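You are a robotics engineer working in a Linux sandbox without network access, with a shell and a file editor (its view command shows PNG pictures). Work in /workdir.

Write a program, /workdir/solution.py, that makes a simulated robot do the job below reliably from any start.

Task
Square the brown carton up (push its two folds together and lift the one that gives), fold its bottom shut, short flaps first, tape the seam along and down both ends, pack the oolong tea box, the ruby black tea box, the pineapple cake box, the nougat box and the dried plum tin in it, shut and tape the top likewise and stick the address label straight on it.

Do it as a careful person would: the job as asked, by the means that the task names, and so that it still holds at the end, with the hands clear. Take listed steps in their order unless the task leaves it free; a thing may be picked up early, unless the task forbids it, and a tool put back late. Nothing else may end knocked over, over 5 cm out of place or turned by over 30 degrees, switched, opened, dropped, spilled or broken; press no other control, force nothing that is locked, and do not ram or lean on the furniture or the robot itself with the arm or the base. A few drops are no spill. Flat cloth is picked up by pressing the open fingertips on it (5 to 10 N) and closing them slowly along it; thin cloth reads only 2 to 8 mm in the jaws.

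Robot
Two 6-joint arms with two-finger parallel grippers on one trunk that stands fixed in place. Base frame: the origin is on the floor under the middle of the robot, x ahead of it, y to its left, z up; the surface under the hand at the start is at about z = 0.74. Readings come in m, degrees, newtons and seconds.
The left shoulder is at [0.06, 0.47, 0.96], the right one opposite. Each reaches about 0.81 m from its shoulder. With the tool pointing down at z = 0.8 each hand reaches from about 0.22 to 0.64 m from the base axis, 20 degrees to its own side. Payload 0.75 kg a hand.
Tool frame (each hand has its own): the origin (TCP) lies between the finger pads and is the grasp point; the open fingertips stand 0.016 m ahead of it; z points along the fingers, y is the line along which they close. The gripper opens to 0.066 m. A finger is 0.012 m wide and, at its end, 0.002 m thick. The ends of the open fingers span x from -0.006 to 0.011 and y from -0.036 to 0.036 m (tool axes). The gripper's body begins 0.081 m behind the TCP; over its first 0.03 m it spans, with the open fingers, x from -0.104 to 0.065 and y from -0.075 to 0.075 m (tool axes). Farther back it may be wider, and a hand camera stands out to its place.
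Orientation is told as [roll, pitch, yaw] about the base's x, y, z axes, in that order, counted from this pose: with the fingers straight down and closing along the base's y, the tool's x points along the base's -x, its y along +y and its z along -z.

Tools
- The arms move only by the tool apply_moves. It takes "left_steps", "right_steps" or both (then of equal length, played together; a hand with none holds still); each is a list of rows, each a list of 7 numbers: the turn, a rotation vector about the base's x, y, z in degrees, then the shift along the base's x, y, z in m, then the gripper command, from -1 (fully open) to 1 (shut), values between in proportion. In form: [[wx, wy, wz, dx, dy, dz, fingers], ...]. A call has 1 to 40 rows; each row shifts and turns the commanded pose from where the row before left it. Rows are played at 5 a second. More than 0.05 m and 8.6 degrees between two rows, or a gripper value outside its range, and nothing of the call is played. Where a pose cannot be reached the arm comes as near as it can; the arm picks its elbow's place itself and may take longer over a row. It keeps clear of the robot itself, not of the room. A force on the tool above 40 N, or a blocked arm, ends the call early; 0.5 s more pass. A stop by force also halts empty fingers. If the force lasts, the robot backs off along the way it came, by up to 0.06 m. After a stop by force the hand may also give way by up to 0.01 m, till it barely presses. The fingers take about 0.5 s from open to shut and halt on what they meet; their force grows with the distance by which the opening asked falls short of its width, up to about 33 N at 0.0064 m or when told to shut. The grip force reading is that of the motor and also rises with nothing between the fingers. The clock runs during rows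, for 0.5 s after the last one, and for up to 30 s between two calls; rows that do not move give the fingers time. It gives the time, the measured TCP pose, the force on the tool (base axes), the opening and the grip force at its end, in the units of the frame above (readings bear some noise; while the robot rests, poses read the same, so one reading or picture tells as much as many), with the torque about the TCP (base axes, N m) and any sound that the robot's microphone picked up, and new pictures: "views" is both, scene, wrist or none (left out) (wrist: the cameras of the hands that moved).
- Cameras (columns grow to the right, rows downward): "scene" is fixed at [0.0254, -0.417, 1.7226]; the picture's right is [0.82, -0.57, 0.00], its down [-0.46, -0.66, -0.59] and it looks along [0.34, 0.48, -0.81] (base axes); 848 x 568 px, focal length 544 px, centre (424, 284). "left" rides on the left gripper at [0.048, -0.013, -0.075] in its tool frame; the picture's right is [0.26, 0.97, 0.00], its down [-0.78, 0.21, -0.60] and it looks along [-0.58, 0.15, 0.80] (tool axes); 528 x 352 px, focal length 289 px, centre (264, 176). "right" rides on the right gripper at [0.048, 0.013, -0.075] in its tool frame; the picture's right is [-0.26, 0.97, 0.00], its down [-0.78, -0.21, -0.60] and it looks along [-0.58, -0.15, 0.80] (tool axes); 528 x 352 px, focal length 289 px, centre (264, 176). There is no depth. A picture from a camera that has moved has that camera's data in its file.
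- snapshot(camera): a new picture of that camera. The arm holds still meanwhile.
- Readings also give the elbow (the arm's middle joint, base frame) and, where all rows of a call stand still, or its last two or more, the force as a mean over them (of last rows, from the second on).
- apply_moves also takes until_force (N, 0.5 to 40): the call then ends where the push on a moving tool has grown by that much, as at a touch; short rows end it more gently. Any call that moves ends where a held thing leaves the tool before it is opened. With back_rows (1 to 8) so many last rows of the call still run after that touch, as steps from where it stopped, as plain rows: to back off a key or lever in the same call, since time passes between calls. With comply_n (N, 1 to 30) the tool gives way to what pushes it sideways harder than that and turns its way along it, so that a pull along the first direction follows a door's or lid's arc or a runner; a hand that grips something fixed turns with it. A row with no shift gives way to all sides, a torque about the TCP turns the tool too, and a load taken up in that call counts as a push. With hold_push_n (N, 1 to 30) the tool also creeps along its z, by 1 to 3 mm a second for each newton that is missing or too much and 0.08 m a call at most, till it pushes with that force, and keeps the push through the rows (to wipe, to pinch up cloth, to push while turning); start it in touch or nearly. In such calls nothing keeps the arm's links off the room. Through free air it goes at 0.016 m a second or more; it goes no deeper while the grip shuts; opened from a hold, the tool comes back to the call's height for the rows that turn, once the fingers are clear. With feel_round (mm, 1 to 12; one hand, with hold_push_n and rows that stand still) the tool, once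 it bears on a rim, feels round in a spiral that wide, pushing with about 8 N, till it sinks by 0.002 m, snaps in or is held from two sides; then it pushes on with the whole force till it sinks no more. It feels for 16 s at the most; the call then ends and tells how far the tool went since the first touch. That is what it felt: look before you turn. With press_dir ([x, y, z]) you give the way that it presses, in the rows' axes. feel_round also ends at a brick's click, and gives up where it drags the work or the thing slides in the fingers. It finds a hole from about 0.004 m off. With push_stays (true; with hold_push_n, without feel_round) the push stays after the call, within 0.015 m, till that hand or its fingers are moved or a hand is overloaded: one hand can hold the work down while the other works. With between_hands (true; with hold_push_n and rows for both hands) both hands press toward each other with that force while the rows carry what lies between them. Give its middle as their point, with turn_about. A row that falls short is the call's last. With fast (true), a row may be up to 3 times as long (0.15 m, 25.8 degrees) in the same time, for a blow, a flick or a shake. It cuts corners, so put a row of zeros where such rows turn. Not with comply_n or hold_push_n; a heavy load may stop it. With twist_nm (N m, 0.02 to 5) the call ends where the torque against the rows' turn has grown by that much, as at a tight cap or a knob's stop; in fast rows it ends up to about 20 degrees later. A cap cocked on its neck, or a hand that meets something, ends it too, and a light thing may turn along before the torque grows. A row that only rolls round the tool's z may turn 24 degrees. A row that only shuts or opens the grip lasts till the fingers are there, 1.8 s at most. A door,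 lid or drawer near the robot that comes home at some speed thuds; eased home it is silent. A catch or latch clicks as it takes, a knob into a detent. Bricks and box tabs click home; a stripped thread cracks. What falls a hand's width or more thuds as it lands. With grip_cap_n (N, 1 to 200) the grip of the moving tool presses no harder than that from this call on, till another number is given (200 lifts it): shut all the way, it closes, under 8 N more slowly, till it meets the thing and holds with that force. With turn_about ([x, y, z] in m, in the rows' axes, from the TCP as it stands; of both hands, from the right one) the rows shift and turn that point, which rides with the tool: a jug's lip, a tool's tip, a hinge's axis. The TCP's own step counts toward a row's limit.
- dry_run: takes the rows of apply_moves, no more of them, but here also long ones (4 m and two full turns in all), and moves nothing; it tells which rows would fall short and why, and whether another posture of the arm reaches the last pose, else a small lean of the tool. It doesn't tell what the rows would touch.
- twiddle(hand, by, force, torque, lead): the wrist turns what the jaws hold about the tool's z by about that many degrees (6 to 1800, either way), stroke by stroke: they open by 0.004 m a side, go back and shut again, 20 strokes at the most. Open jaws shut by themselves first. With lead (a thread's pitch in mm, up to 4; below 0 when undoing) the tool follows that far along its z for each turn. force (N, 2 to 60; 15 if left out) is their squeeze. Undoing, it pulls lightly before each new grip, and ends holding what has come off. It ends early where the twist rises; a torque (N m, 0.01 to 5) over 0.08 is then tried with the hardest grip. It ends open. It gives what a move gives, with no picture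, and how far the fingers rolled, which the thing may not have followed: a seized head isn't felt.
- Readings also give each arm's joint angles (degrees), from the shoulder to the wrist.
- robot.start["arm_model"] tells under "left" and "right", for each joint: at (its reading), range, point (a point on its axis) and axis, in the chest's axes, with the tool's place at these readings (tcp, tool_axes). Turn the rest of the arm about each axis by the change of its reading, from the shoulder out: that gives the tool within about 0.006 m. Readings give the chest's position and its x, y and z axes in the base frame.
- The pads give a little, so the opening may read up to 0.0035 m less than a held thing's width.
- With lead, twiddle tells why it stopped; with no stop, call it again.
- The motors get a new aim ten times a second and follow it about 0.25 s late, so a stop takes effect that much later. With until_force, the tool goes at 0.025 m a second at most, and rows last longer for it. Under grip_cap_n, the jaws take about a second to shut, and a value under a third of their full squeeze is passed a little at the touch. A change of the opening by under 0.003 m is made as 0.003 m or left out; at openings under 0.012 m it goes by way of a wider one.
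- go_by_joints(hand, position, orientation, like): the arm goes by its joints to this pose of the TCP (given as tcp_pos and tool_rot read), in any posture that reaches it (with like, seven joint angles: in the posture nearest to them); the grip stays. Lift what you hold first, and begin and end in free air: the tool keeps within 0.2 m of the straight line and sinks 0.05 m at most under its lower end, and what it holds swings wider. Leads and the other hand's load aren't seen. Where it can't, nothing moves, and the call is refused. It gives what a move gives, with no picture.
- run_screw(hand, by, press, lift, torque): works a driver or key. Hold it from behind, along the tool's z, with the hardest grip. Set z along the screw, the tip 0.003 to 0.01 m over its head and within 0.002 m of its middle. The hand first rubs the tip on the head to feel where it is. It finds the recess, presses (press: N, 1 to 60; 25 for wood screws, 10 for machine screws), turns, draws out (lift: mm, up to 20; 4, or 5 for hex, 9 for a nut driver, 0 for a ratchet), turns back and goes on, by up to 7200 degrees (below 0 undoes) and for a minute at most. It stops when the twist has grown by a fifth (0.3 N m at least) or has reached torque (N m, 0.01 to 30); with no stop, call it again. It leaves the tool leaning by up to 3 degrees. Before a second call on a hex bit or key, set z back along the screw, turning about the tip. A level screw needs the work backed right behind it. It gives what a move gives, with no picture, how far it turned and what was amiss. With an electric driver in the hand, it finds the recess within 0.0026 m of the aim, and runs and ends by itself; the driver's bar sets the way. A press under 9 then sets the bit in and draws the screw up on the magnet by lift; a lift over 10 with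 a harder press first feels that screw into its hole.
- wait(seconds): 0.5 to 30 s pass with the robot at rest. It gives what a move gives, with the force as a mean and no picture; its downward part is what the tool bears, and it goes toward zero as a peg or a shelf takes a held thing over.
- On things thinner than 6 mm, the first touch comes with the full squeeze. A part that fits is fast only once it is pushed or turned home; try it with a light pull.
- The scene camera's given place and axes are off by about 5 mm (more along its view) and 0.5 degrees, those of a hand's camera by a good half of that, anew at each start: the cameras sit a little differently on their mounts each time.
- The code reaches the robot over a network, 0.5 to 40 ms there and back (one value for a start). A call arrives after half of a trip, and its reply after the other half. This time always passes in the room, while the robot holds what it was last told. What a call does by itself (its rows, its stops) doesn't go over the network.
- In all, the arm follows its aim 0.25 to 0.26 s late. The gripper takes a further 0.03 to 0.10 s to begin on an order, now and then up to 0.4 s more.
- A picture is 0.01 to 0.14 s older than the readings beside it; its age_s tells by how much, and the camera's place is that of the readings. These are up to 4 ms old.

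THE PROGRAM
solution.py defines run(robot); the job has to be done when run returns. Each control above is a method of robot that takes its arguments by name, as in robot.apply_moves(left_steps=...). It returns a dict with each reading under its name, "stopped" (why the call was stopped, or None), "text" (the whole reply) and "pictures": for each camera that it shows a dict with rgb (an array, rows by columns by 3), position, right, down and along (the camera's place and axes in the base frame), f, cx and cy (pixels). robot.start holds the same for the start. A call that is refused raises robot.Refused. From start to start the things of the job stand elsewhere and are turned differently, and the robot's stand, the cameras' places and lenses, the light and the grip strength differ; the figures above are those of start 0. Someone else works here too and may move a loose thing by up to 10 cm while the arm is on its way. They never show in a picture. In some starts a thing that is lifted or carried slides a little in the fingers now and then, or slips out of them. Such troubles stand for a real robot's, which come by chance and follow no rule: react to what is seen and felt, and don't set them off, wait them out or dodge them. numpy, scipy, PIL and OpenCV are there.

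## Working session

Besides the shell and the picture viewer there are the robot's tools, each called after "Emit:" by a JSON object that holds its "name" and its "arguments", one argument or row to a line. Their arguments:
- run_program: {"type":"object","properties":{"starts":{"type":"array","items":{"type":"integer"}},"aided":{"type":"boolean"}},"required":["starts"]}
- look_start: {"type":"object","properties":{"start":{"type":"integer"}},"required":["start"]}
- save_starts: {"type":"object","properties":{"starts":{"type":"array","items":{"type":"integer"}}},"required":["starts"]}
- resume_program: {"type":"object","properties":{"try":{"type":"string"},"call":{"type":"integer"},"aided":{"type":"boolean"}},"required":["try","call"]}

Start 0 reads:
time_s: 0.0
left_tcp_pos: [0.3024, 0.376, 1.0243]
left_tool_rot: [0.2, 0.5, 0.0]
left_force: [0.0, -0.4, -0.1]
left_wrist_torque: [-0.02, 0.02, -0.02]
left_gripper_width: 0.0659
left_grasp_force: 0.0
left_joint angles: [21.2, -17.9, 0.0, 115.5, 0.0, 83.0, 21.2]
left_elbow: [0.027, 0.483, 1.2641]
right_tcp_pos: [0.3963, -0.471, 1.0364]
right_tool_rot: [-0.2, 0.5, 0.0]
right_force: [-0.9, 0.2, 0.9]
right_wrist_torque: [-0.02, 0.03, 0.01]
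right_gripper_width: 0.0659
right_grasp_force: 0.1
right_joint angles: [-0.1, -3.8, 0.0, 99.0, -0.2, 85.4, -0.1]
right_elbow: [0.0989, -0.47, 1.2632]
chest position: [-0.0, -0.0003, 0.9601]
chest axes: [[1.0, 0.0, 0.0], [0.0, 1.0, 0.0], [0.0, 0.0, 1.0]]
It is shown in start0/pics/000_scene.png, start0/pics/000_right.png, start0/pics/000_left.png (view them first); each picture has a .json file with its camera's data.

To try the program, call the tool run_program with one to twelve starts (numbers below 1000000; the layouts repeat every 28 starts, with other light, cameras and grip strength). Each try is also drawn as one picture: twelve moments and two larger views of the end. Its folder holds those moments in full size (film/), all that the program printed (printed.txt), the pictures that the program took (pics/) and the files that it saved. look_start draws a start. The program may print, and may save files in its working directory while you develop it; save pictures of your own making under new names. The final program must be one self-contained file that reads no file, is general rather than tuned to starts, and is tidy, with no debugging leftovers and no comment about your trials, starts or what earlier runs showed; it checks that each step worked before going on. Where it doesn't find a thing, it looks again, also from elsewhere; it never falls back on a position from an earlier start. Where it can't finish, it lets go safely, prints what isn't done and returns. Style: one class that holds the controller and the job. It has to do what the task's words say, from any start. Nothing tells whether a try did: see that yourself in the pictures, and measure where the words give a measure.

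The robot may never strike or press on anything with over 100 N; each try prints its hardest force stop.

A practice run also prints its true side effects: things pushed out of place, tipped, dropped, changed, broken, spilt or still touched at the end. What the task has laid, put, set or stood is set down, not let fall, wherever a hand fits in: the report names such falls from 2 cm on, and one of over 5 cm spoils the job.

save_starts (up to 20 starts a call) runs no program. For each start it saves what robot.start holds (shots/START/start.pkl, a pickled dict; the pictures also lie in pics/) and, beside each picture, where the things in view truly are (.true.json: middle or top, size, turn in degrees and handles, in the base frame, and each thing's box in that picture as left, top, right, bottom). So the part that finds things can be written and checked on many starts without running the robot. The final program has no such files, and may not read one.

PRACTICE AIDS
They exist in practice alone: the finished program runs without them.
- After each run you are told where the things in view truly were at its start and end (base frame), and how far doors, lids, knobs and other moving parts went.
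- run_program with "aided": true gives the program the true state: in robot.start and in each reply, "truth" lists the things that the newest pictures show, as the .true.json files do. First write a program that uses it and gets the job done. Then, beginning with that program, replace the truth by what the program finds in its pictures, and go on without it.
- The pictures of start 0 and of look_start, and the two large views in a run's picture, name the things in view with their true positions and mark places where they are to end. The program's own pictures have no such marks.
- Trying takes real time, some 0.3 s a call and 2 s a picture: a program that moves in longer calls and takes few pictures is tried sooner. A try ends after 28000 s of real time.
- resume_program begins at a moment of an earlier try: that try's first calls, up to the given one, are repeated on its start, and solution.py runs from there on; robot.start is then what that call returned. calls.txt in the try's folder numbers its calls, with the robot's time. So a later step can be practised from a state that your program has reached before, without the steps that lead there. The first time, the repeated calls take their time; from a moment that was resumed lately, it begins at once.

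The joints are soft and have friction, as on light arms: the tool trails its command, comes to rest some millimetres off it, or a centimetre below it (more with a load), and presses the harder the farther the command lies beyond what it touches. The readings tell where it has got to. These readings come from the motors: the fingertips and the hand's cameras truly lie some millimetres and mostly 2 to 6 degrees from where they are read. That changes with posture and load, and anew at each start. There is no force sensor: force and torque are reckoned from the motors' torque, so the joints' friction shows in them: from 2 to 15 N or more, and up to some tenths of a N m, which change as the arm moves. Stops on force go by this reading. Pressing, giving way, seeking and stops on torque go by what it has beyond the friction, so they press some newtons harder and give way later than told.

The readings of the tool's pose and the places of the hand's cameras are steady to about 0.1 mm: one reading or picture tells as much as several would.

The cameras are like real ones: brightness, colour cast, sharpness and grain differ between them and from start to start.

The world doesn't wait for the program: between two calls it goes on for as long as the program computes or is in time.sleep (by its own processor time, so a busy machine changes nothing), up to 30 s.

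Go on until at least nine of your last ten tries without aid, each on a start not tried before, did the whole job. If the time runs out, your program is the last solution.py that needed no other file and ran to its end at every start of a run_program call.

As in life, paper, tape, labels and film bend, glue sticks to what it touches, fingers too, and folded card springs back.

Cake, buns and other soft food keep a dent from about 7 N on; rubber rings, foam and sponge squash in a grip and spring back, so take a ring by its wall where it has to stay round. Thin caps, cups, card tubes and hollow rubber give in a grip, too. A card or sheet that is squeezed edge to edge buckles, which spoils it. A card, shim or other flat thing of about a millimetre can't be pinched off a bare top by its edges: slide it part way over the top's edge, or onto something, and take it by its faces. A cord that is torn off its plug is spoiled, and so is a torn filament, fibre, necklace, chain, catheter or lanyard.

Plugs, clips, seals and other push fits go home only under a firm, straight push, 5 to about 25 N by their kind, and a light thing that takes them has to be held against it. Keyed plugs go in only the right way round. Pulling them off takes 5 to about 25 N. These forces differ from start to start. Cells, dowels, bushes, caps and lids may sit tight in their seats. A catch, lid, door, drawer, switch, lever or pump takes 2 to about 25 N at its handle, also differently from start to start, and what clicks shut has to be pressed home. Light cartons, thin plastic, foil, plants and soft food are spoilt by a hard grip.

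```bash
cd /workdir; ls -laR . | head -50; cat start0/pics/*.json; nproc; free -g; python3 -V
```

```text
.:
total 16
drwxr-xr-x  4 agent agent 4096 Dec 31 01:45 .
drwxr-xr-x 22 root  root  4096 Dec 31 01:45 ..
drwxr-xr-x  2 agent agent 4096 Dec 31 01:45 pics
drwxr-xr-x  3 agent agent 4096 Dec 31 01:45 start0

./pics:
total 8
drwxr-xr-x 2 agent agent 4096 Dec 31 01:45 .
drwxr-xr-x 4 agent agent 4096 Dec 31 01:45 ..

./start0:
total 12
drwxr-xr-x 3 agent agent 4096 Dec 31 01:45 .
drwxr-xr-x 4 agent agent 4096 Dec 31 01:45 ..
drwxr-xr-x 2 agent agent 4096 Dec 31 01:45 pics

./start0/pics:
total 1320
drwxr-xr-x 2 agent agent   4096 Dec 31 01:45 .
drwxr-xr-x 3 agent agent   4096 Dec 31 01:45 ..
-rw-r--r-- 1 agent agent    197 Jan  1  1970 000_left.json
-rw-r--r-- 1 agent agent 286040 Jan  1  1970 000_left.png
-rw-r--r-- 1 agent agent    201 Jan  1  1970 000_right.json
-rw-r--r-- 1 agent agent 233996 Jan  1  1970 000_right.png
-rw-r--r-- 1 agent agent    198 Jan  1  1970 000_scene.json
-rw-r--r-- 1 agent agent 804842 Jan  1  1970 000_scene.png
{"position": [0.2552, 0.3621, 1.0998], "right": [-0.2573, 0.9664, 0.0055], "down": [0.7798, 0.2042, 0.5919], "along": [0.5708, 0.1566, -0.806], "f": 289.0, "cx": 264.0, "cy": 176.0, "age_s": 0.134}{"position": [0.3477, -0.4593, 1.1116], "right": [0.2554, 0.9669, -0.0041], "down": [0.7808, -0.2038, 0.5907], "along": [0.5702, -0.1541, -0.8069], "f": 289.0, "cx": 264.0, "cy": 176.0, "age_s": 0.112}{"position": [0.0254, -0.417, 1.7226], "right": [0.8208, -0.5712, 0.0], "down": [-0.4624, -0.6646, -0.5869], "along": [0.3352, 0.4818, -0.8096], "f": 544.0, "cx": 424.0, "cy": 284.0, "age_s": 0.125}2
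               total        used        free      shared  buff/cache   available
Mem:               3           0           3           0           0           3
Swap:              0           0           0
Python 3.13.15
```

View /workdir/start0/pics/000_scene.png

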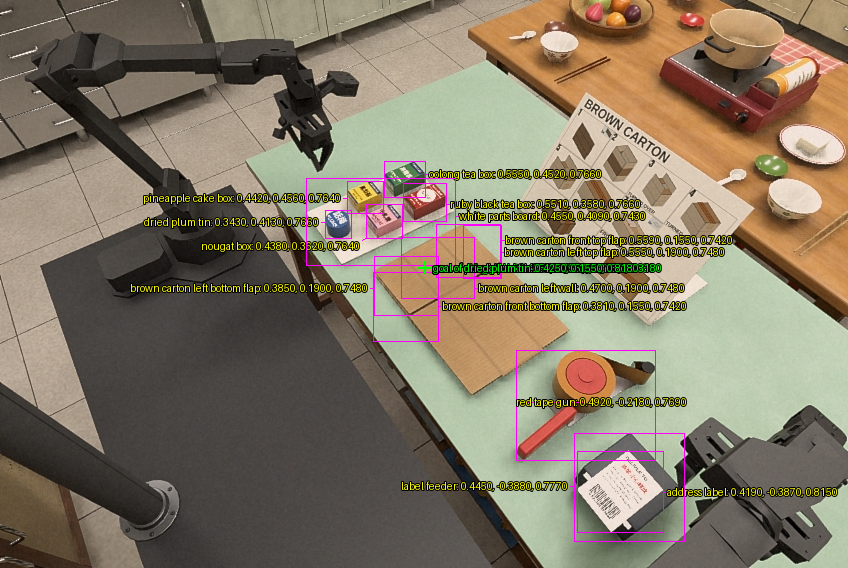

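View /workdir/start0/pics/000_right.png

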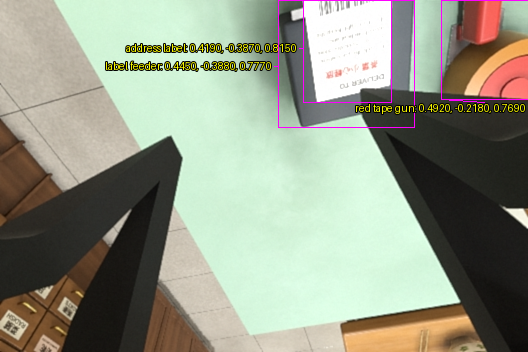

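View /workdir/start0/pics/000_left.png

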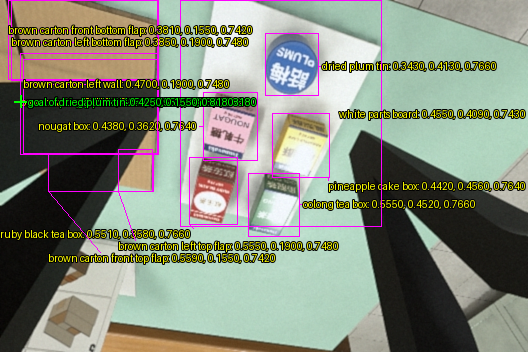

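Emit:
{"name": "save_starts", "arguments": {
  "starts": [0,1,2,3,4,5,6,7,8,9,10,11,12,13]
}}

```text
shots/0: start.pkl, pics/000_scene.true.json, pics/000_right.true.json, pics/000_left.true.json
shots/1: start.pkl, pics/000_scene.true.json, pics/000_right.true.json, pics/000_left.true.json
shots/2: start.pkl, pics/000_scene.true.json, pics/000_right.true.json, pics/000_left.true.json
shots/3: start.pkl, pics/000_scene.true.json, pics/000_right.true.json, pics/000_left.true.json
shots/4: start.pkl, pics/000_scene.true.json, pics/000_right.true.json, pics/000_left.true.json
shots/5: start.pkl, pics/000_scene.true.json, pics/000_right.true.json, pics/000_left.true.json
shots/6: start.pkl, pics/000_scene.true.json, pics/000_right.true.json, pics/000_left.true.json
shots/7: start.pkl, pics/000_scene.true.json, pics/000_right.true.json, pics/000_left.true.json
shots/8: start.pkl, pics/000_scene.true.json, pics/000_right.true.json, pics/000_left.true.json
shots/9: start.pkl, pics/000_scene.true.json, pics/000_right.true.json, pics/000_left.true.json
shots/10: start.pkl, pics/000_scene.true.json, pics/000_right.true.json, pics/000_left.true.json
shots/11: start.pkl, pics/000_scene.true.json, pics/000_right.true.json, pics/000_left.true.json
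shots/12: start.pkl, pics/000_scene.true.json, pics/000_right.true.json, pics/000_left.true.json
shots/13: start.pkl, pics/000_scene.true.json, pics/000_right.true.json, pics/000_left.true.json
```

```bash
cd /workdir; ls shots/0/pics; cat shots/0/pics/000_scene.true.json; echo; python3 -c "
import pickle,pprint
d=pickle.load(open('shots/0/start.pkl','rb'))
for k,v in d.items():
    if k=='pictures':
        for c,p in v.items(): print(c,{a:(b if a!='rgb' else b.shape) for a,b in p.items()})
    else: print(k); pprint.pprint(v,width=200)
"
```

```text
000_left.json
000_left.png
000_left.true.json
000_right.json
000_right.png
000_right.true.json
000_scene.json
000_scene.png
000_scene.true.json
{"time_s": 0.0, "things": [{"name": "brown carton", "centre": [0.47, 0.155, 0.742], "size": [0.22, 0.101, 0.004], "yaw": -90.0, "tilt": 0, "foot_top_z": [0.74, 0.743]}, {"name": "oolong tea box", "centre": [0.555, 0.452, 0.766], "size": [0.052, 0.09, 0.038], "yaw": -92.0, "tilt": 0, "foot_top_z": [0.747, 0.785], "box": [384, 161, 425, 197]}, {"name": "brown carton inside", "top": [0.425, 0.155, 0.818], "size": [0.208, 0.138], "yaw": -90.0}, {"name": "ruby black tea box", "centre": [0.551, 0.358, 0.766], "size": [0.052, 0.09, 0.038], "yaw": -92.0, "tilt": 0, "foot_top_z": [0.747, 0.785], "box": [403, 183, 446, 221]}, {"name": "pineapple cake box", "centre": [0.442, 0.456, 0.764], "size": [0.052, 0.068, 0.034], "yaw": -92.0, "tilt": 0, "foot_top_z": [0.747, 0.781], "box": [347, 181, 383, 213]}, {"name": "nougat box", "centre": [0.438, 0.362, 0.764], "size": [0.052, 0.068, 0.034], "yaw": -92.0, "tilt": 0, "foot_top_z": [0.747, 0.781], "box": [366, 204, 402, 238]}, {"name": "dried plum tin", "centre": [0.343, 0.413, 0.766], "size": [0.055, 0.055, 0.038], "yaw": -92.0, "tilt": 0, "foot_top_z":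 [0.747, 0.785], "box": [325, 210, 351, 238]}, {"name": "address label", "centre": [0.419, -0.387, 0.815], "size": [0.076, 0.114, 0.0], "yaw": -91.0, "tilt": 0, "foot_top_z": [0.814, 0.816], "box": [577, 451, 663, 532]}, {"name": "label feeder", "centre": [0.445, -0.388, 0.777], "size": [0.12, 0.118, 0.075], "yaw": -91.0, "tilt": 0, "foot_top_z": [0.74, 0.815], "box": [574, 433, 684, 541]}, {"name": "white parts board", "centre": [0.455, 0.409, 0.743], "size": [0.19, 0.31, 0.007], "yaw": -92.0, "tilt": 0, "foot_top_z": [0.74, 0.747], "box": [306, 178, 455, 265]}, {"name": "brown carton left bottom flap", "centre": [0.385, 0.19, 0.748], "handles": [[0.355, 0.166, 0.749]], "moves": "turns", "axis": [0.0, -1.0, 0.03], "pivot": [0.423, 0.19, 0.748], "now": 0.0, "shut_open": [90.0, 0.0], "box": [374, 256, 438, 315]}, {"name": "brown carton front bottom flap", "centre": [0.381, 0.155, 0.742], "handles": [[0.351, 0.191, 0.742]], "moves": "turns", "axis": [0.0, 1.0, 0.0], "pivot": [0.419, 0.155, 0.742], "now": 0.0, "shut_open": [90.0, 0.0], "box": [373, 272, 438, 341]}, {"name": "brown carton left wall", "centre": [0.47, 0.19, 0.748], "moves": "turns", "axis": [-1.0, 0.0, 0.0], "pivot": [0.47, 0.115, 0.749], "now": 2.0, "shut_open": [90.0, 0.0], "box": [401, 237, 474, 298]}, {"name": "red tape gun", "centre": [0.492, -0.218, 0.769], "size": [0.307, 0.125, 0.058], "yaw": 3.0, "tilt": 0, "foot_top_z": [0.74, 0.798], "handles": [[0.4, -0.241, 0.769]], "box": [516, 350, 655, 460]}, {"name": "brown carton left top flap", "centre": [0.555, 0.19, 0.748], "handles": [[0.585, 0.19, 0.748]], "moves": "turns", "axis": [0.0, 1.0, -0.03], "pivot": [0.517, 0.19, 0.748], "now": 0.0, "shut_open": [90.0, 0.0], "box": [436, 224, 500, 277]}, {"name": "brown carton front top flap", "centre": [0.559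, 0.155, 0.742], "handles": [[0.589, 0.155, 0.742]], "moves": "turns", "axis": [0.0, -1.0, 0.0], "pivot": [0.521, 0.155, 0.742], "now": 0.0, "shut_open": [90.0, 0.0], "box": [463, 225, 501, 278]}]}
stopped
None
text
('time_s: 0.0\n'
 'left_tcp_pos: [0.3024, 0.376, 1.0243]\n'
 'left_tool_rot: [0.2, 0.5, 0.0]\n'
 'left_force: [0.0, -0.4, -0.1]\n'
 'left_wrist_torque: [-0.02, 0.02, -0.02]\n'
 'left_gripper_width: 0.0659\n'
 'left_grasp_force: 0.0\n'
 'left_joint angles: [21.2, -17.9, 0.0, 115.5, 0.0, 83.0, 21.2]\n'
 'left_elbow: [0.027, 0.483, 1.2641]\n'
 'right_tcp_pos: [0.3963, -0.471, 1.0364]\n'
 'right_tool_rot: [-0.2, 0.5, 0.0]\n'
 'right_force: [-0.9, 0.2, 0.9]\n'
 'right_wrist_torque: [-0.02, 0.03, 0.01]\n'
 'right_gripper_width: 0.0659\n'
 'right_grasp_force: 0.1\n'
 'right_joint angles: [-0.1, -3.8, 0.0, 99.0, -0.2, 85.4, -0.1]\n'
 'right_elbow: [0.0989, -0.47, 1.2632]\n'
 'chest position: [-0.0, -0.0003, 0.9601]\n'
 'chest axes: [[1.0, 0.0, 0.0], [0.0, 1.0, 0.0], [0.0, 0.0, 1.0]]')
time_s
0.0
left_tcp_pos
[0.3024, 0.376, 1.0243]
left_tool_rot
[0.2, 0.5, 0.0]
left_force
[0.0, -0.4, -0.1]
left_wrist_torque
[-0.02, 0.02, -0.02]
left_gripper_width
0.0659
left_grasp_force
0.0
left_joint angles
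[21.2, -17.9, 0.0, 115.5, 0.0, 83.0, 21.2]
left_elbow
[0.027, 0.483, 1.2641]
right_tcp_pos
[0.3963, -0.471, 1.0364]
right_tool_rot
[-0.2, 0.5, 0.0]
right_force
[-0.9, 0.2, 0.9]
right_wrist_torque
[-0.02, 0.03, 0.01]
right_gripper_width
0.0659
right_grasp_force
0.1
right_joint angles
[-0.1, -3.8, 0.0, 99.0, -0.2, 85.4, -0.1]
right_elbow
[0.0989, -0.47, 1.2632]
chest position
[-0.0, -0.0003, 0.9601]
chest axes
[[1.0, 0.0, 0.0], [0.0, 1.0, 0.0], [0.0, 0.0, 1.0]]
scene {'position': array([ 0.0254, -0.417 ,  1.7226]), 'right': array([ 0.8208, -0.5712,  0.    ]), 'down': array([-0.4624, -0.6646, -0.5869]), 'along': array([ 0.3352,  0.4818, -0.8096]), 'f': 544.0, 'cx': 424.0, 'cy': 284.0, 'age_s': 0.125, 'rgb': (568, 848, 3)}
right {'position': array([ 0.3477, -0.4593,  1.1116]), 'right': array([ 0.2554,  0.9669, -0.0041]), 'down': array([ 0.7808, -0.2038,  0.5907]), 'along': array([ 0.5702, -0.1541, -0.8069]), 'f': 289.0, 'cx': 264.0, 'cy': 176.0, 'age_s': 0.112, 'rgb': (352, 528, 3)}
left {'position': array([0.2552, 0.3621, 1.0998]), 'right': array([-0.2573,  0.9664,  0.0055]), 'down': array([0.7798, 0.2042, 0.5919]), 'along': array([ 0.5708,  0.1566, -0.806 ]), 'f': 289.0, 'cx': 264.0, 'cy': 176.0, 'age_s': 0.134, 'rgb': (352, 528, 3)}
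arm_model
{'left': {'at': [21.22, -17.93, 0.01, 115.52, 0.04, 82.97, 21.17],
          'axis': [[0.0, 0.0, -1.0], [0.3619, 0.9322, 0.0], [0.0, 0.0, 0.0], [0.3619, 0.9322, 0.0], [-0.924, 0.3587, 0.1321], [0.3618, 0.9322, -0.0007], [0.0093, -0.0029, 1.0]],
          'point': [[0.06, 0.47, -0.048], [0.06, 0.47, 0.0], [0.06, 0.47, 0.0], [0.0267, 0.4829, 0.3038], [0.2115, 0.4112, 0.2773], [0.3039, 0.3753, 0.2641], [0.303, 0.3756, 0.1594]],
          'range': [[-175.0, 175.0], [-104.0, 70.0], [0.0, 0.0], [2.0, 178.0], [-175.0, 175.0], [-105.0, 126.0], [-175.0, 175.0]],
          'slides': [False, False, False, False, False, False, False],
          'tcp': [0.3022, 0.3759, 0.0644],
          'tool_axes': [[-1.0, -0.0001, 0.0085], [-0.0001, 1.0, 0.0029], [-0.0085, 0.0029, -1.0]]},
 'right': {'at': [-0.09, -3.84, 0.0, 99.03, -0.16, 85.38, -0.09],
           'axis': [[0.0, 0.0, 1.0], [0.0015, 1.0, 0.0], [0.0, 0.0, 0.0], [0.0015, 1.0, 0.0], [0.9959, -0.0015, -0.0905], [0.0013, 1.0, -0.0028], [-0.01, -0.0028, -0.9999]],
           'point': [[0.06, -0.47, -0.0481], [0.06, -0.47, 0.0], [0.06, -0.47, 0.0], [0.0993, -0.4701, 0.3033], [0.2985, -0.4704, 0.2852], [0.3981, -0.4705, 0.2762], [0.397, -0.4708, 0.1714]],
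           'range': [[-175.0, 175.0], [-104.0, 70.0], [0.0, 0.0], [2.0, 178.0], [-175.0, 175.0], [-105.0, 126.0], [-175.0, 175.0]],
           'slides': [False, False, False, False, False, False, False],
           'tcp': [0.3962, -0.4711, 0.0764],
           'tool_axes': [[-1.0, 0.0005, 0.0092], [0.0004, 1.0, -0.0028], [-0.0092, -0.0028, -1.0]]}}
```

Emit:
{"name": "save_starts", "arguments": {
  "starts": [14,15,16,17,18,19,20,21,22,23,24,25,26,27]
}}

```text
shots/14: start.pkl, pics/000_scene.true.json, pics/000_right.true.json, pics/000_left.true.json
shots/15: start.pkl, pics/000_scene.true.json, pics/000_right.true.json, pics/000_left.true.json
shots/16: start.pkl, pics/000_scene.true.json, pics/000_right.true.json, pics/000_left.true.json
shots/17: start.pkl, pics/000_scene.true.json, pics/000_right.true.json, pics/000_left.true.json
shots/18: start.pkl, pics/000_scene.true.json, pics/000_right.true.json, pics/000_left.true.json
shots/19: start.pkl, pics/000_scene.true.json, pics/000_right.true.json, pics/000_left.true.json
shots/20: start.pkl, pics/000_scene.true.json, pics/000_right.true.json, pics/000_left.true.json
shots/21: start.pkl, pics/000_scene.true.json, pics/000_right.true.json, pics/000_left.true.json
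shots/22: start.pkl, pics/000_scene.true.json, pics/000_right.true.json, pics/000_left.true.json
shots/23: start.pkl, pics/000_scene.true.json, pics/000_right.true.json, pics/000_left.true.json
shots/24: start.pkl, pics/000_scene.true.json, pics/000_right.true.json, pics/000_left.true.json
shots/25: start.pkl, pics/000_scene.true.json, pics/000_right.true.json, pics/000_left.true.json
shots/26: start.pkl, pics/000_scene.true.json, pics/000_right.true.json, pics/000_left.true.json
shots/27: start.pkl, pics/000_scene.true.json, pics/000_right.true.json, pics/000_left.true.json
```

```bash
cd /workdir; mkdir -p v; python3 -c "
import pickle,json,numpy as np
from PIL import Image
for s in range(28):
    t=json.load(open(f'shots/{s}/pics/000_scene.true.json'))['things']
    d={x['name']:x for x in t}
    o=f'{s:2d} '
    for n in ['brown carton','red tape gun','label feeder','white parts board']:
        if n in d: o+=f\"{n[:6]} {d[n]['centre']} {d[n]['size']} {d[n]['yaw']} | \"
    print(o)
d=pickle.load(open('shots/0/start.pkl','rb'))
im=Image.fromarray(d['pictures']['scene']['rgb'])
im.crop((500,80,740,330)).resize((1200,1250),Image.LANCZOS).save('v/card.png')
im.crop((290,140,720,560)).resize((1290,1260),Image.LANCZOS).save('v/a.png')
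"
```

```text
 0 brown  [0.47, 0.155, 0.742] [0.22, 0.101, 0.004] -90.0 | red ta [0.492, -0.218, 0.769] [0.307, 0.125, 0.058] 3.0 | label  [0.445, -0.388, 0.777] [0.12, 0.118, 0.075] -91.0 | white  [0.455, 0.409, 0.743] [0.19, 0.31, 0.007] -92.0 | 
 1 brown  [0.423, 0.102, 0.742] [0.22, 0.101, 0.004] -90.0 | white  [0.411, 0.385, 0.743] [0.19, 0.31, 0.007] -102.0 | 
 2 brown  [0.47, 0.155, 0.742] [0.22, 0.101, 0.004] -90.0 | white  [0.451, 0.433, 0.743] [0.19, 0.31, 0.007] -91.0 | 
 3 brown  [0.473, 0.102, 0.742] [0.22, 0.101, 0.004] -89.0 | white  [0.463, 0.346, 0.743] [0.19, 0.31, 0.007] -96.0 | 
 4 brown  [0.47, 0.005, 0.742] [0.22, 0.101, 0.004] -90.0 | white  [0.472, 0.258, 0.743] [0.19, 0.31, 0.007] -77.0 | 
 5 brown  [0.47, 0.105, 0.742] [0.22, 0.101, 0.004] -90.0 | white  [0.468, 0.338, 0.743] [0.19, 0.31, 0.007] -86.0 | 
 6 brown  [0.47, 0.005, 0.742] [0.22, 0.101, 0.004] -90.0 | 
 7 brown  [0.47, 0.105, 0.742] [0.22, 0.101, 0.004] -90.0 | white  [0.437, 0.344, 0.743] [0.19, 0.31, 0.007] -92.0 | 
 8 brown  [0.42, 0.155, 0.742] [0.22, 0.101, 0.004] -90.0 | 
 9 brown  [0.52, 0.155, 0.742] [0.22, 0.101, 0.004] -90.0 | 
10 brown  [0.47, 0.105, 0.742] [0.22, 0.101, 0.004] -90.0 | white  [0.472, 0.366, 0.743] [0.19, 0.31, 0.007] -93.0 | 
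11 brown  [0.42, 0.105, 0.742] [0.22, 0.101, 0.004] -90.0 | white  [0.415, 0.374, 0.743] [0.19, 0.31, 0.007] -99.0 | 
12 brown  [0.52, 0.155, 0.742] [0.22, 0.101, 0.004] -90.0 | red ta [0.51, -0.213, 0.769] [0.307, 0.125, 0.058] 7.0 | white  [0.506, 0.398, 0.743] [0.19, 0.31, 0.007] -93.0 | 
13 brown  [0.42, 0.155, 0.742] [0.22, 0.101, 0.004] -90.0 | red ta [0.42, -0.21, 0.769] [0.307, 0.125, 0.058] 10.0 | 
14 brown  [0.475, 0.169, 0.742] [0.22, 0.101, 0.004] -90.0 | red ta [0.489, -0.231, 0.769] [0.307, 0.125, 0.058] 4.0 | white  [0.458, 0.409, 0.743] [0.19, 0.31, 0.007] -85.0 | 
15 brown  [0.42, 0.055, 0.742] [0.22, 0.101, 0.004] -90.0 | white  [0.404, 0.321, 0.743] [0.19, 0.31, 0.007] -84.0 | 
16 brown  [0.42, 0.205, 0.742] [0.22, 0.101, 0.004] -90.0 | red ta [0.423, -0.159, 0.769] [0.307, 0.125, 0.058] 2.0 | 
17 brown  [0.42, 0.105, 0.742] [0.22, 0.101, 0.004] -90.0 | white  [0.424, 0.349, 0.743] [0.19, 0.31, 0.007] -85.0 | 
18 brown  [0.42, 0.055, 0.742] [0.22, 0.101, 0.004] -90.0 | white  [0.418, 0.338, 0.743] [0.19, 0.31, 0.007] -100.0 | 
19 brown  [0.47, 0.105, 0.742] [0.22, 0.101, 0.004] -90.0 | white  [0.481, 0.378, 0.743] [0.19, 0.31, 0.007] -109.0 | 
20 brown  [0.42, 0.155, 0.742] [0.22, 0.101, 0.004] -90.0 | red ta [0.42, -0.21, 0.769] [0.307, 0.125, 0.058] 10.0 | label  [0.463, -0.376, 0.777] [0.12, 0.118, 0.075] -85.0 | white  [0.414, 0.383, 0.743] [0.19, 0.31, 0.007] -91.0 | 
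21 brown  [0.52, 0.155, 0.742] [0.22, 0.101, 0.004] -90.0 | red ta [0.506, -0.223, 0.769] [0.307, 0.125, 0.058] 2.0 | white  [0.489, 0.404, 0.743] [0.19, 0.31, 0.007] -90.0 | 
22 brown  [0.47, 0.155, 0.742] [0.22, 0.101, 0.004] -90.0 | red ta [0.492, -0.197, 0.769] [0.307, 0.125, 0.058] 2.0 | 
23 brown  [0.42, 0.205, 0.742] [0.22, 0.101, 0.004] -90.0 | red ta [0.41, -0.152, 0.769] [0.307, 0.125, 0.058] 6.0 | white  [0.399, 0.47, 0.743] [0.19, 0.31, 0.007] -94.0 | 
24 brown  [0.42, 0.155, 0.742] [0.22, 0.101, 0.004] -90.0 | white  [0.431, 0.437, 0.743] [0.19, 0.31, 0.007] -89.0 | 
25 brown  [0.42, 0.055, 0.742] [0.22, 0.101, 0.004] -90.0 | white  [0.396, 0.297, 0.743] [0.19, 0.31, 0.007] -91.0 | 
26 brown  [0.47, 0.205, 0.742] [0.22, 0.101, 0.004] -90.0 | red ta [0.497, -0.153, 0.769] [0.307, 0.125, 0.058] 3.0 | 
27 red ta [0.494, -0.161, 0.769] [0.307, 0.125, 0.058] 9.0 | white  [0.446, 0.466, 0.743] [0.19, 0.31, 0.007] -86.0 | 
```

View /workdir/v/card.png

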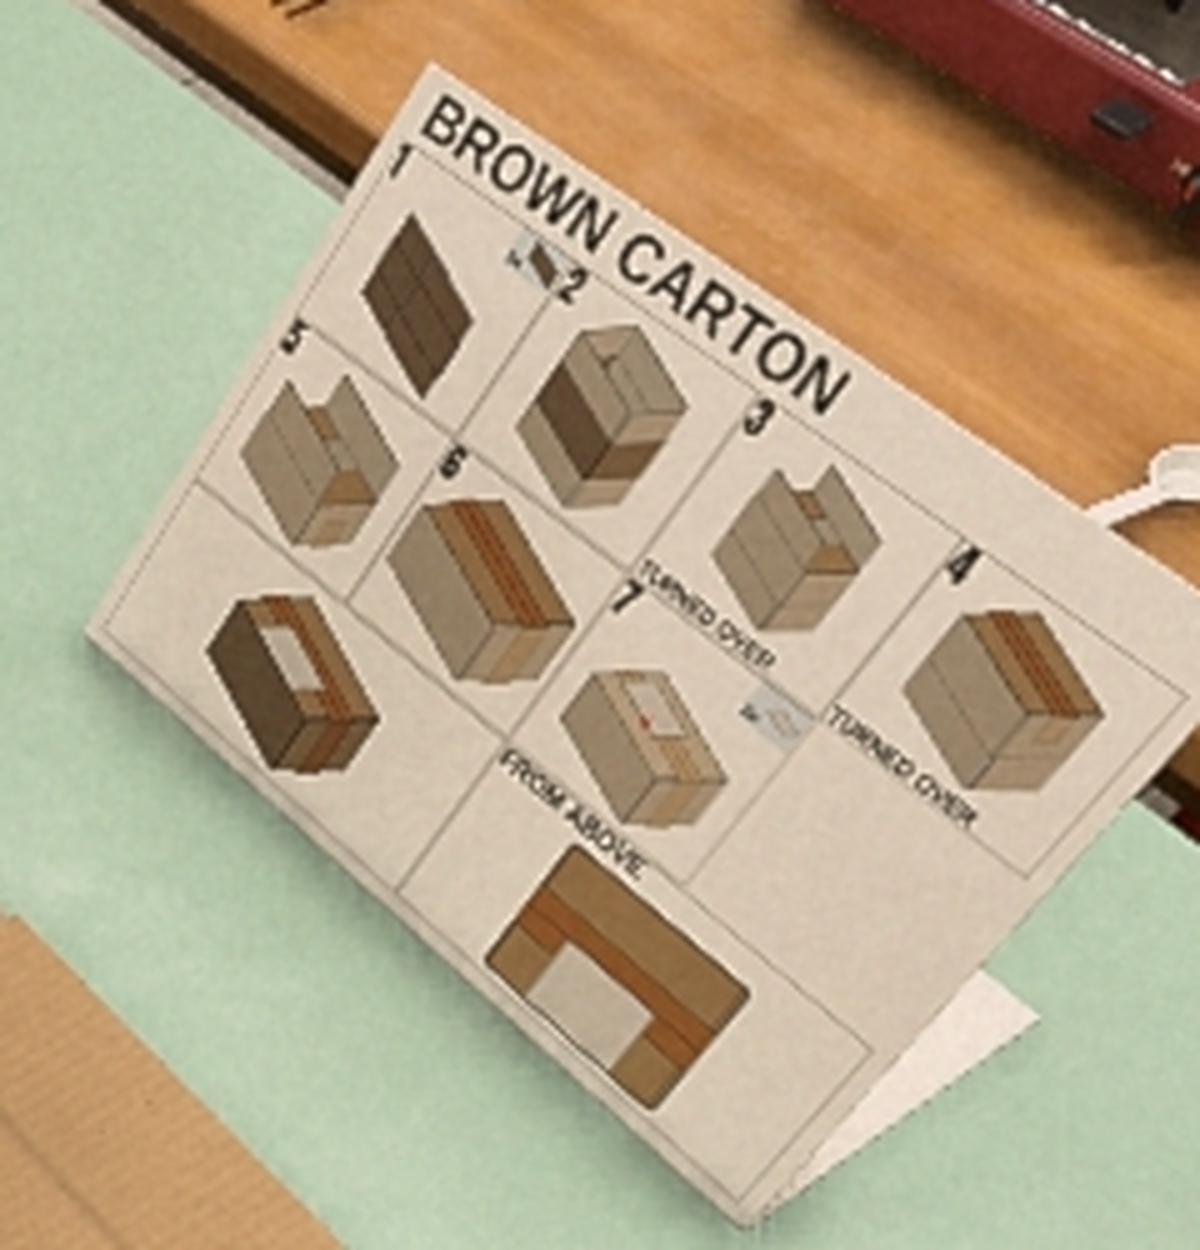

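View /workdir/v/a.png

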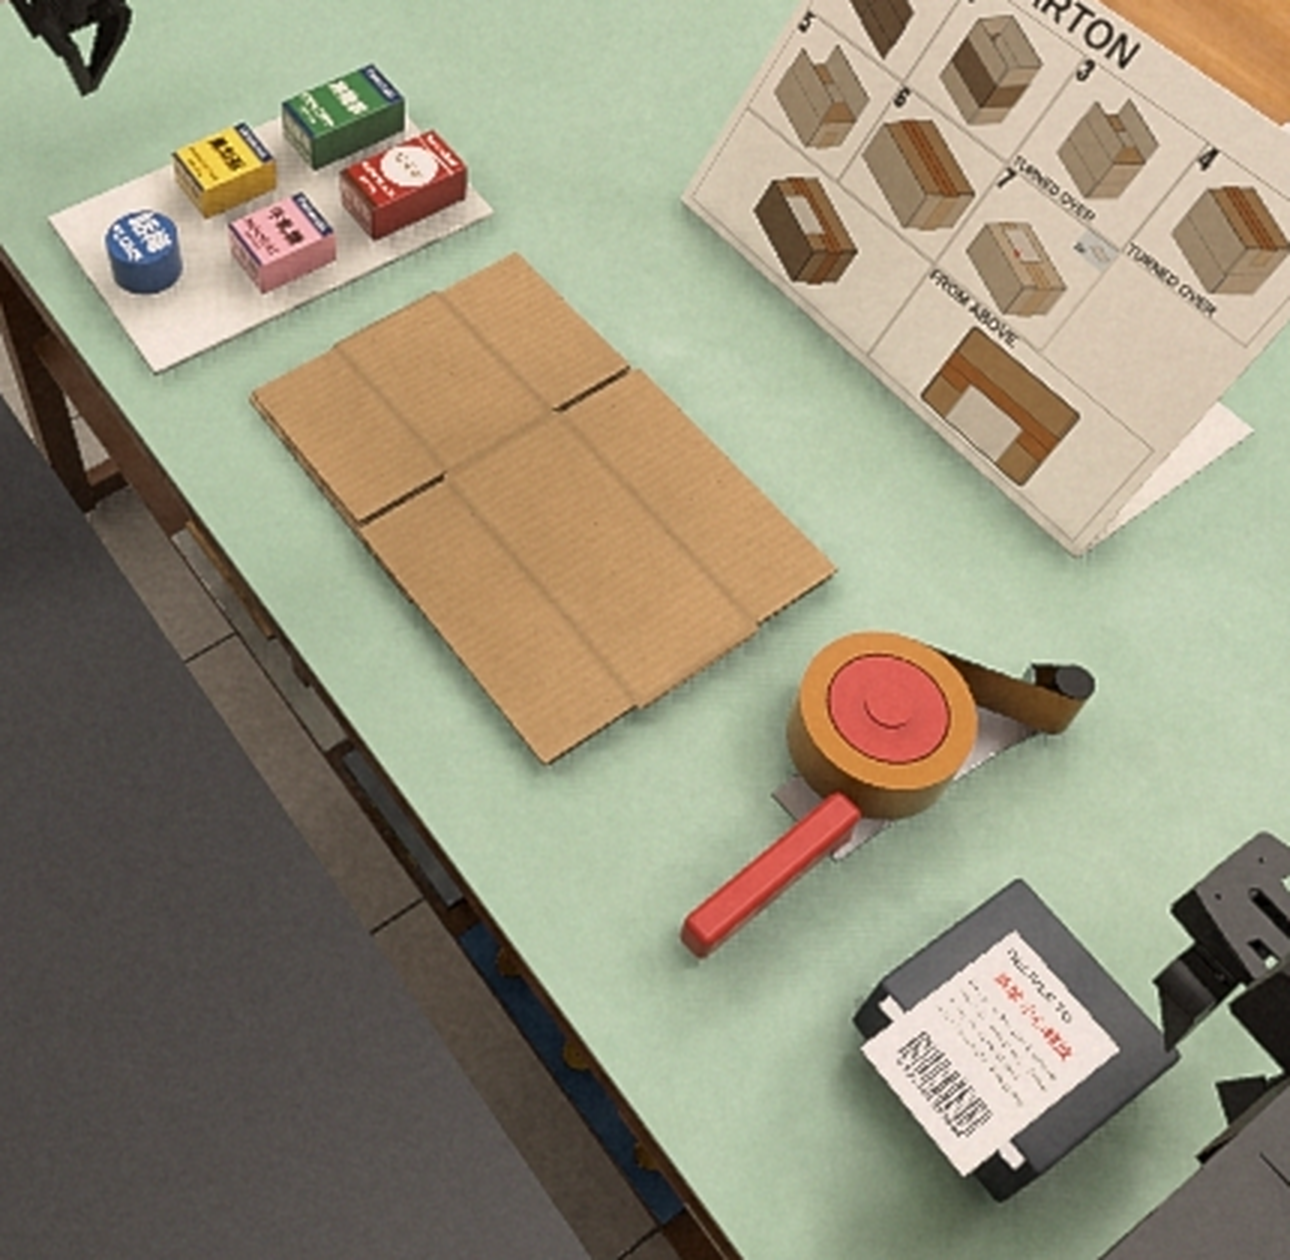

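```bash
cd /workdir; python3 -c "
import pickle,json,numpy as np
from PIL import Image,ImageDraw
for part in range(2):
    W=Image.new('RGB',(4*500,4*335))
    for i in range(14):
        s=part*14+i
        d=pickle.load(open(f'shots/{s}/start.pkl','rb'))
        im=Image.fromarray(d['pictures']['scene']['rgb']).resize((500,335))
        ImageDraw.Draw(im).text((5,5),str(s),fill=(255,255,0))
        W.paste(im,((i%4)*500,(i//4)*335))
        print(s,d['pictures']['scene']['position'],d['pictures']['scene']['along'],d['pictures']['scene']['f'],d['left_tcp_pos'],d['right_tcp_pos'],d['chest position'],d['pictures']['left']['f'])
    W.save(f'v/m{part}.png')
"
```

```text
0 [ 0.0254 -0.417   1.7226] [ 0.3352  0.4818 -0.8096] 544.0 [0.3024, 0.376, 1.0243] [0.3963, -0.471, 1.0364] [-0.0, -0.0003, 0.9601] 289.0
1 [ 0.2839 -0.7746  1.523 ] [ 0.1006  0.7353 -0.6702] 499.1 [0.336, 0.3115, 1.0397] [0.2893, -0.0198, 1.0626] [0.0, 0.0, 0.96] 289.0
2 [-0.2846 -0.9284  2.2227] [ 0.3695  0.5692 -0.7344] 780.3 [0.3315, 0.4439, 1.1122] [0.288, 0.0302, 0.9916] [-0.0001, -0.0001, 0.9603] 289.0
3 [0.0509 1.4374 1.7733] [ 0.2259 -0.7945 -0.5637] 780.3 [0.4046, 0.4076, 1.0964] [0.2895, 0.0092, 0.9922] [0.0001, 0.0, 0.96] 289.0
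4 [-0.0432  1.1913  1.9885] [ 0.3109 -0.6719 -0.6723] 780.3 [0.4221, 0.2436, 0.9942] [0.3398, -0.1002, 0.9932] [0.0001, 0.0001, 0.9601] 289.0
5 [ 0.3491 -0.8393  1.3781] [ 0.1318  0.8248 -0.5498] 555.4 [0.4016, 0.4111, 1.0487] [0.2892, -0.0257, 1.0537] [0.0, -0.0, 0.96] 289.0
6 [ 0.1696 -0.8881  1.4903] [ 0.2277  0.7368 -0.6366] 600.2 [0.333, 0.2535, 1.0901] [0.3511, -0.0476, 1.0314] [0.0002, -0.0, 0.9601] 289.0
7 [0.2327 0.0727 1.857 ] [ 0.1184 -0.0345 -0.9924] 493.3 [0.4148, 0.4087, 1.0771] [0.3536, -0.0101, 0.9923] [-0.0, 0.0, 0.9599] 289.0
8 [ 0.1346 -0.6755  1.5811] [ 0.2201  0.682  -0.6974] 529.8 [0.2509, 0.3835, 1.1086] [0.2891, 0.0038, 0.9927] [0.0, -0.0002, 0.9599] 289.0
9 [ 0.2634 -0.5412  1.6818] [ 0.1922  0.5741 -0.7959] 499.8 [0.3626, 0.3827, 1.1094] [0.3539, -0.0064, 0.9918] [0.0001, 0.0, 0.9601] 289.0
10 [-0.2325  0.9168  2.2365] [ 0.399  -0.4608 -0.7928] 780.3 [0.406, 0.3291, 1.0485] [0.2893, 0.011, 0.9925] [-0.0002, -0.0, 0.9599] 289.0
11 [-0.5435 -0.5602  2.3249] [ 0.5025  0.3439 -0.7932] 780.3 [0.3173, 0.4151, 1.1091] [0.2895, -0.0124, 1.0536] [-0.0001, 0.0, 0.96] 289.0
12 [0.4652 0.6829 1.6973] [-0.0217 -0.5351 -0.8445] 643.1 [0.3253, 0.3422, 1.1046] [0.288, 0.0284, 0.9912] [0.0001, -0.0001, 0.96] 289.0
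13 [-0.4001  1.6381  2.3083] [ 0.381  -0.6451 -0.6623] 780.3 [0.3578, 0.4793, 1.116] [0.2893, 0.0077, 0.9921] [-0.0001, -0.0001, 0.96] 289.0
14 [-0.0791  1.3291  1.8926] [ 0.3169 -0.7092 -0.6298] 780.3 [0.3197, 0.4487, 1.0681] [0.3538, -0.0078, 0.9917] [0.0002, 0.0001, 0.96] 289.0
15 [-0.6458 -0.7654  2.162 ] [ 0.5901  0.3796 -0.7125] 780.3 [0.3483, 0.3134, 1.016] [0.3532, -0.0165, 0.9913] [0.0, -0.0, 0.9601] 289.0
16 [ 0.4308 -0.5024  1.6735] [ 0.0133  0.5776 -0.8162] 442.6 [0.3551, 0.4239, 1.1181] [0.2893, 0.0176, 0.9914] [-0.0001, 0.0001, 0.96] 289.0
17 [-0.2735  1.2876  1.7695] [ 0.4281 -0.7087 -0.5608] 780.3 [0.353, 0.3794, 1.0154] [0.2892, 0.0187, 0.9925] [-0.0001, 0.0001, 0.9598] 289.0
18 [0.1903 0.5469 1.7622] [ 0.1877 -0.4128 -0.8912] 578.9 [0.4035, 0.3302, 1.0339] [0.3524, -0.0336, 0.9926] [0.0, 0.0002, 0.96] 289.0
19 [ 0.2639 -0.7246  1.5328] [ 0.1755  0.7118 -0.6802] 505.7 [0.4211, 0.3423, 1.0634] [0.2879, -0.0344, 1.0564] [0.0001, -0.0, 0.96] 289.0
20 [-0.2226 -1.6294  2.2934] [ 0.2593  0.7475 -0.6116] 780.3 [0.3125, 0.4645, 1.0383] [0.396, -0.4698, 1.037] [0.0002, -0.0, 0.9601] 289.0
21 [0.3668 0.8517 1.4083] [ 0.0507 -0.749  -0.6607] 718.2 [0.3476, 0.3773, 1.0258] [0.2884, 0.0247, 0.9919] [-0.0001, -0.0, 0.9601] 289.0
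22 [ 0.4231 -0.5317  1.6797] [ 0.0631  0.5685 -0.8203] 448.7 [0.3298, 0.3482, 1.125] [0.2883, 0.0284, 0.9912] [-0.0, 0.0, 0.9598] 289.0
23 [-0.031   0.8509  1.4153] [ 0.4442 -0.6206 -0.6462] 780.3 [0.3143, 0.3744, 1.0712] [0.2866, 0.0386, 0.9914] [-0.0001, 0.0, 0.9603] 289.0
24 [-0.2002  1.3629  1.9383] [ 0.3479 -0.6862 -0.6388] 780.3 [0.3874, 0.453, 1.016] [0.2889, 0.0165, 0.9922] [-0.0, -0.0, 0.9601] 289.0
25 [ 0.1927 -0.8366  1.5314] [ 0.1792  0.7316 -0.6578] 539.3 [0.4035, 0.3548, 1.0455] [0.3479, -0.0657, 1.0299] [0.0001, 0.0, 0.9599] 289.0
26 [-0.1819 -0.8111  2.2298] [ 0.3187  0.5291 -0.7864] 780.3 [0.3417, 0.4614, 1.0839] [0.2883, 0.0267, 0.9921] [0.0, 0.0001, 0.9601] 289.0
27 [ 0.4362 -0.4857  1.6775] [ 0.0364  0.5677 -0.8224] 449.4 [0.2941, 0.3334, 1.095] [0.2873, 0.0367, 0.9917] [0.0, 0.0002, 0.96] 289.0
```

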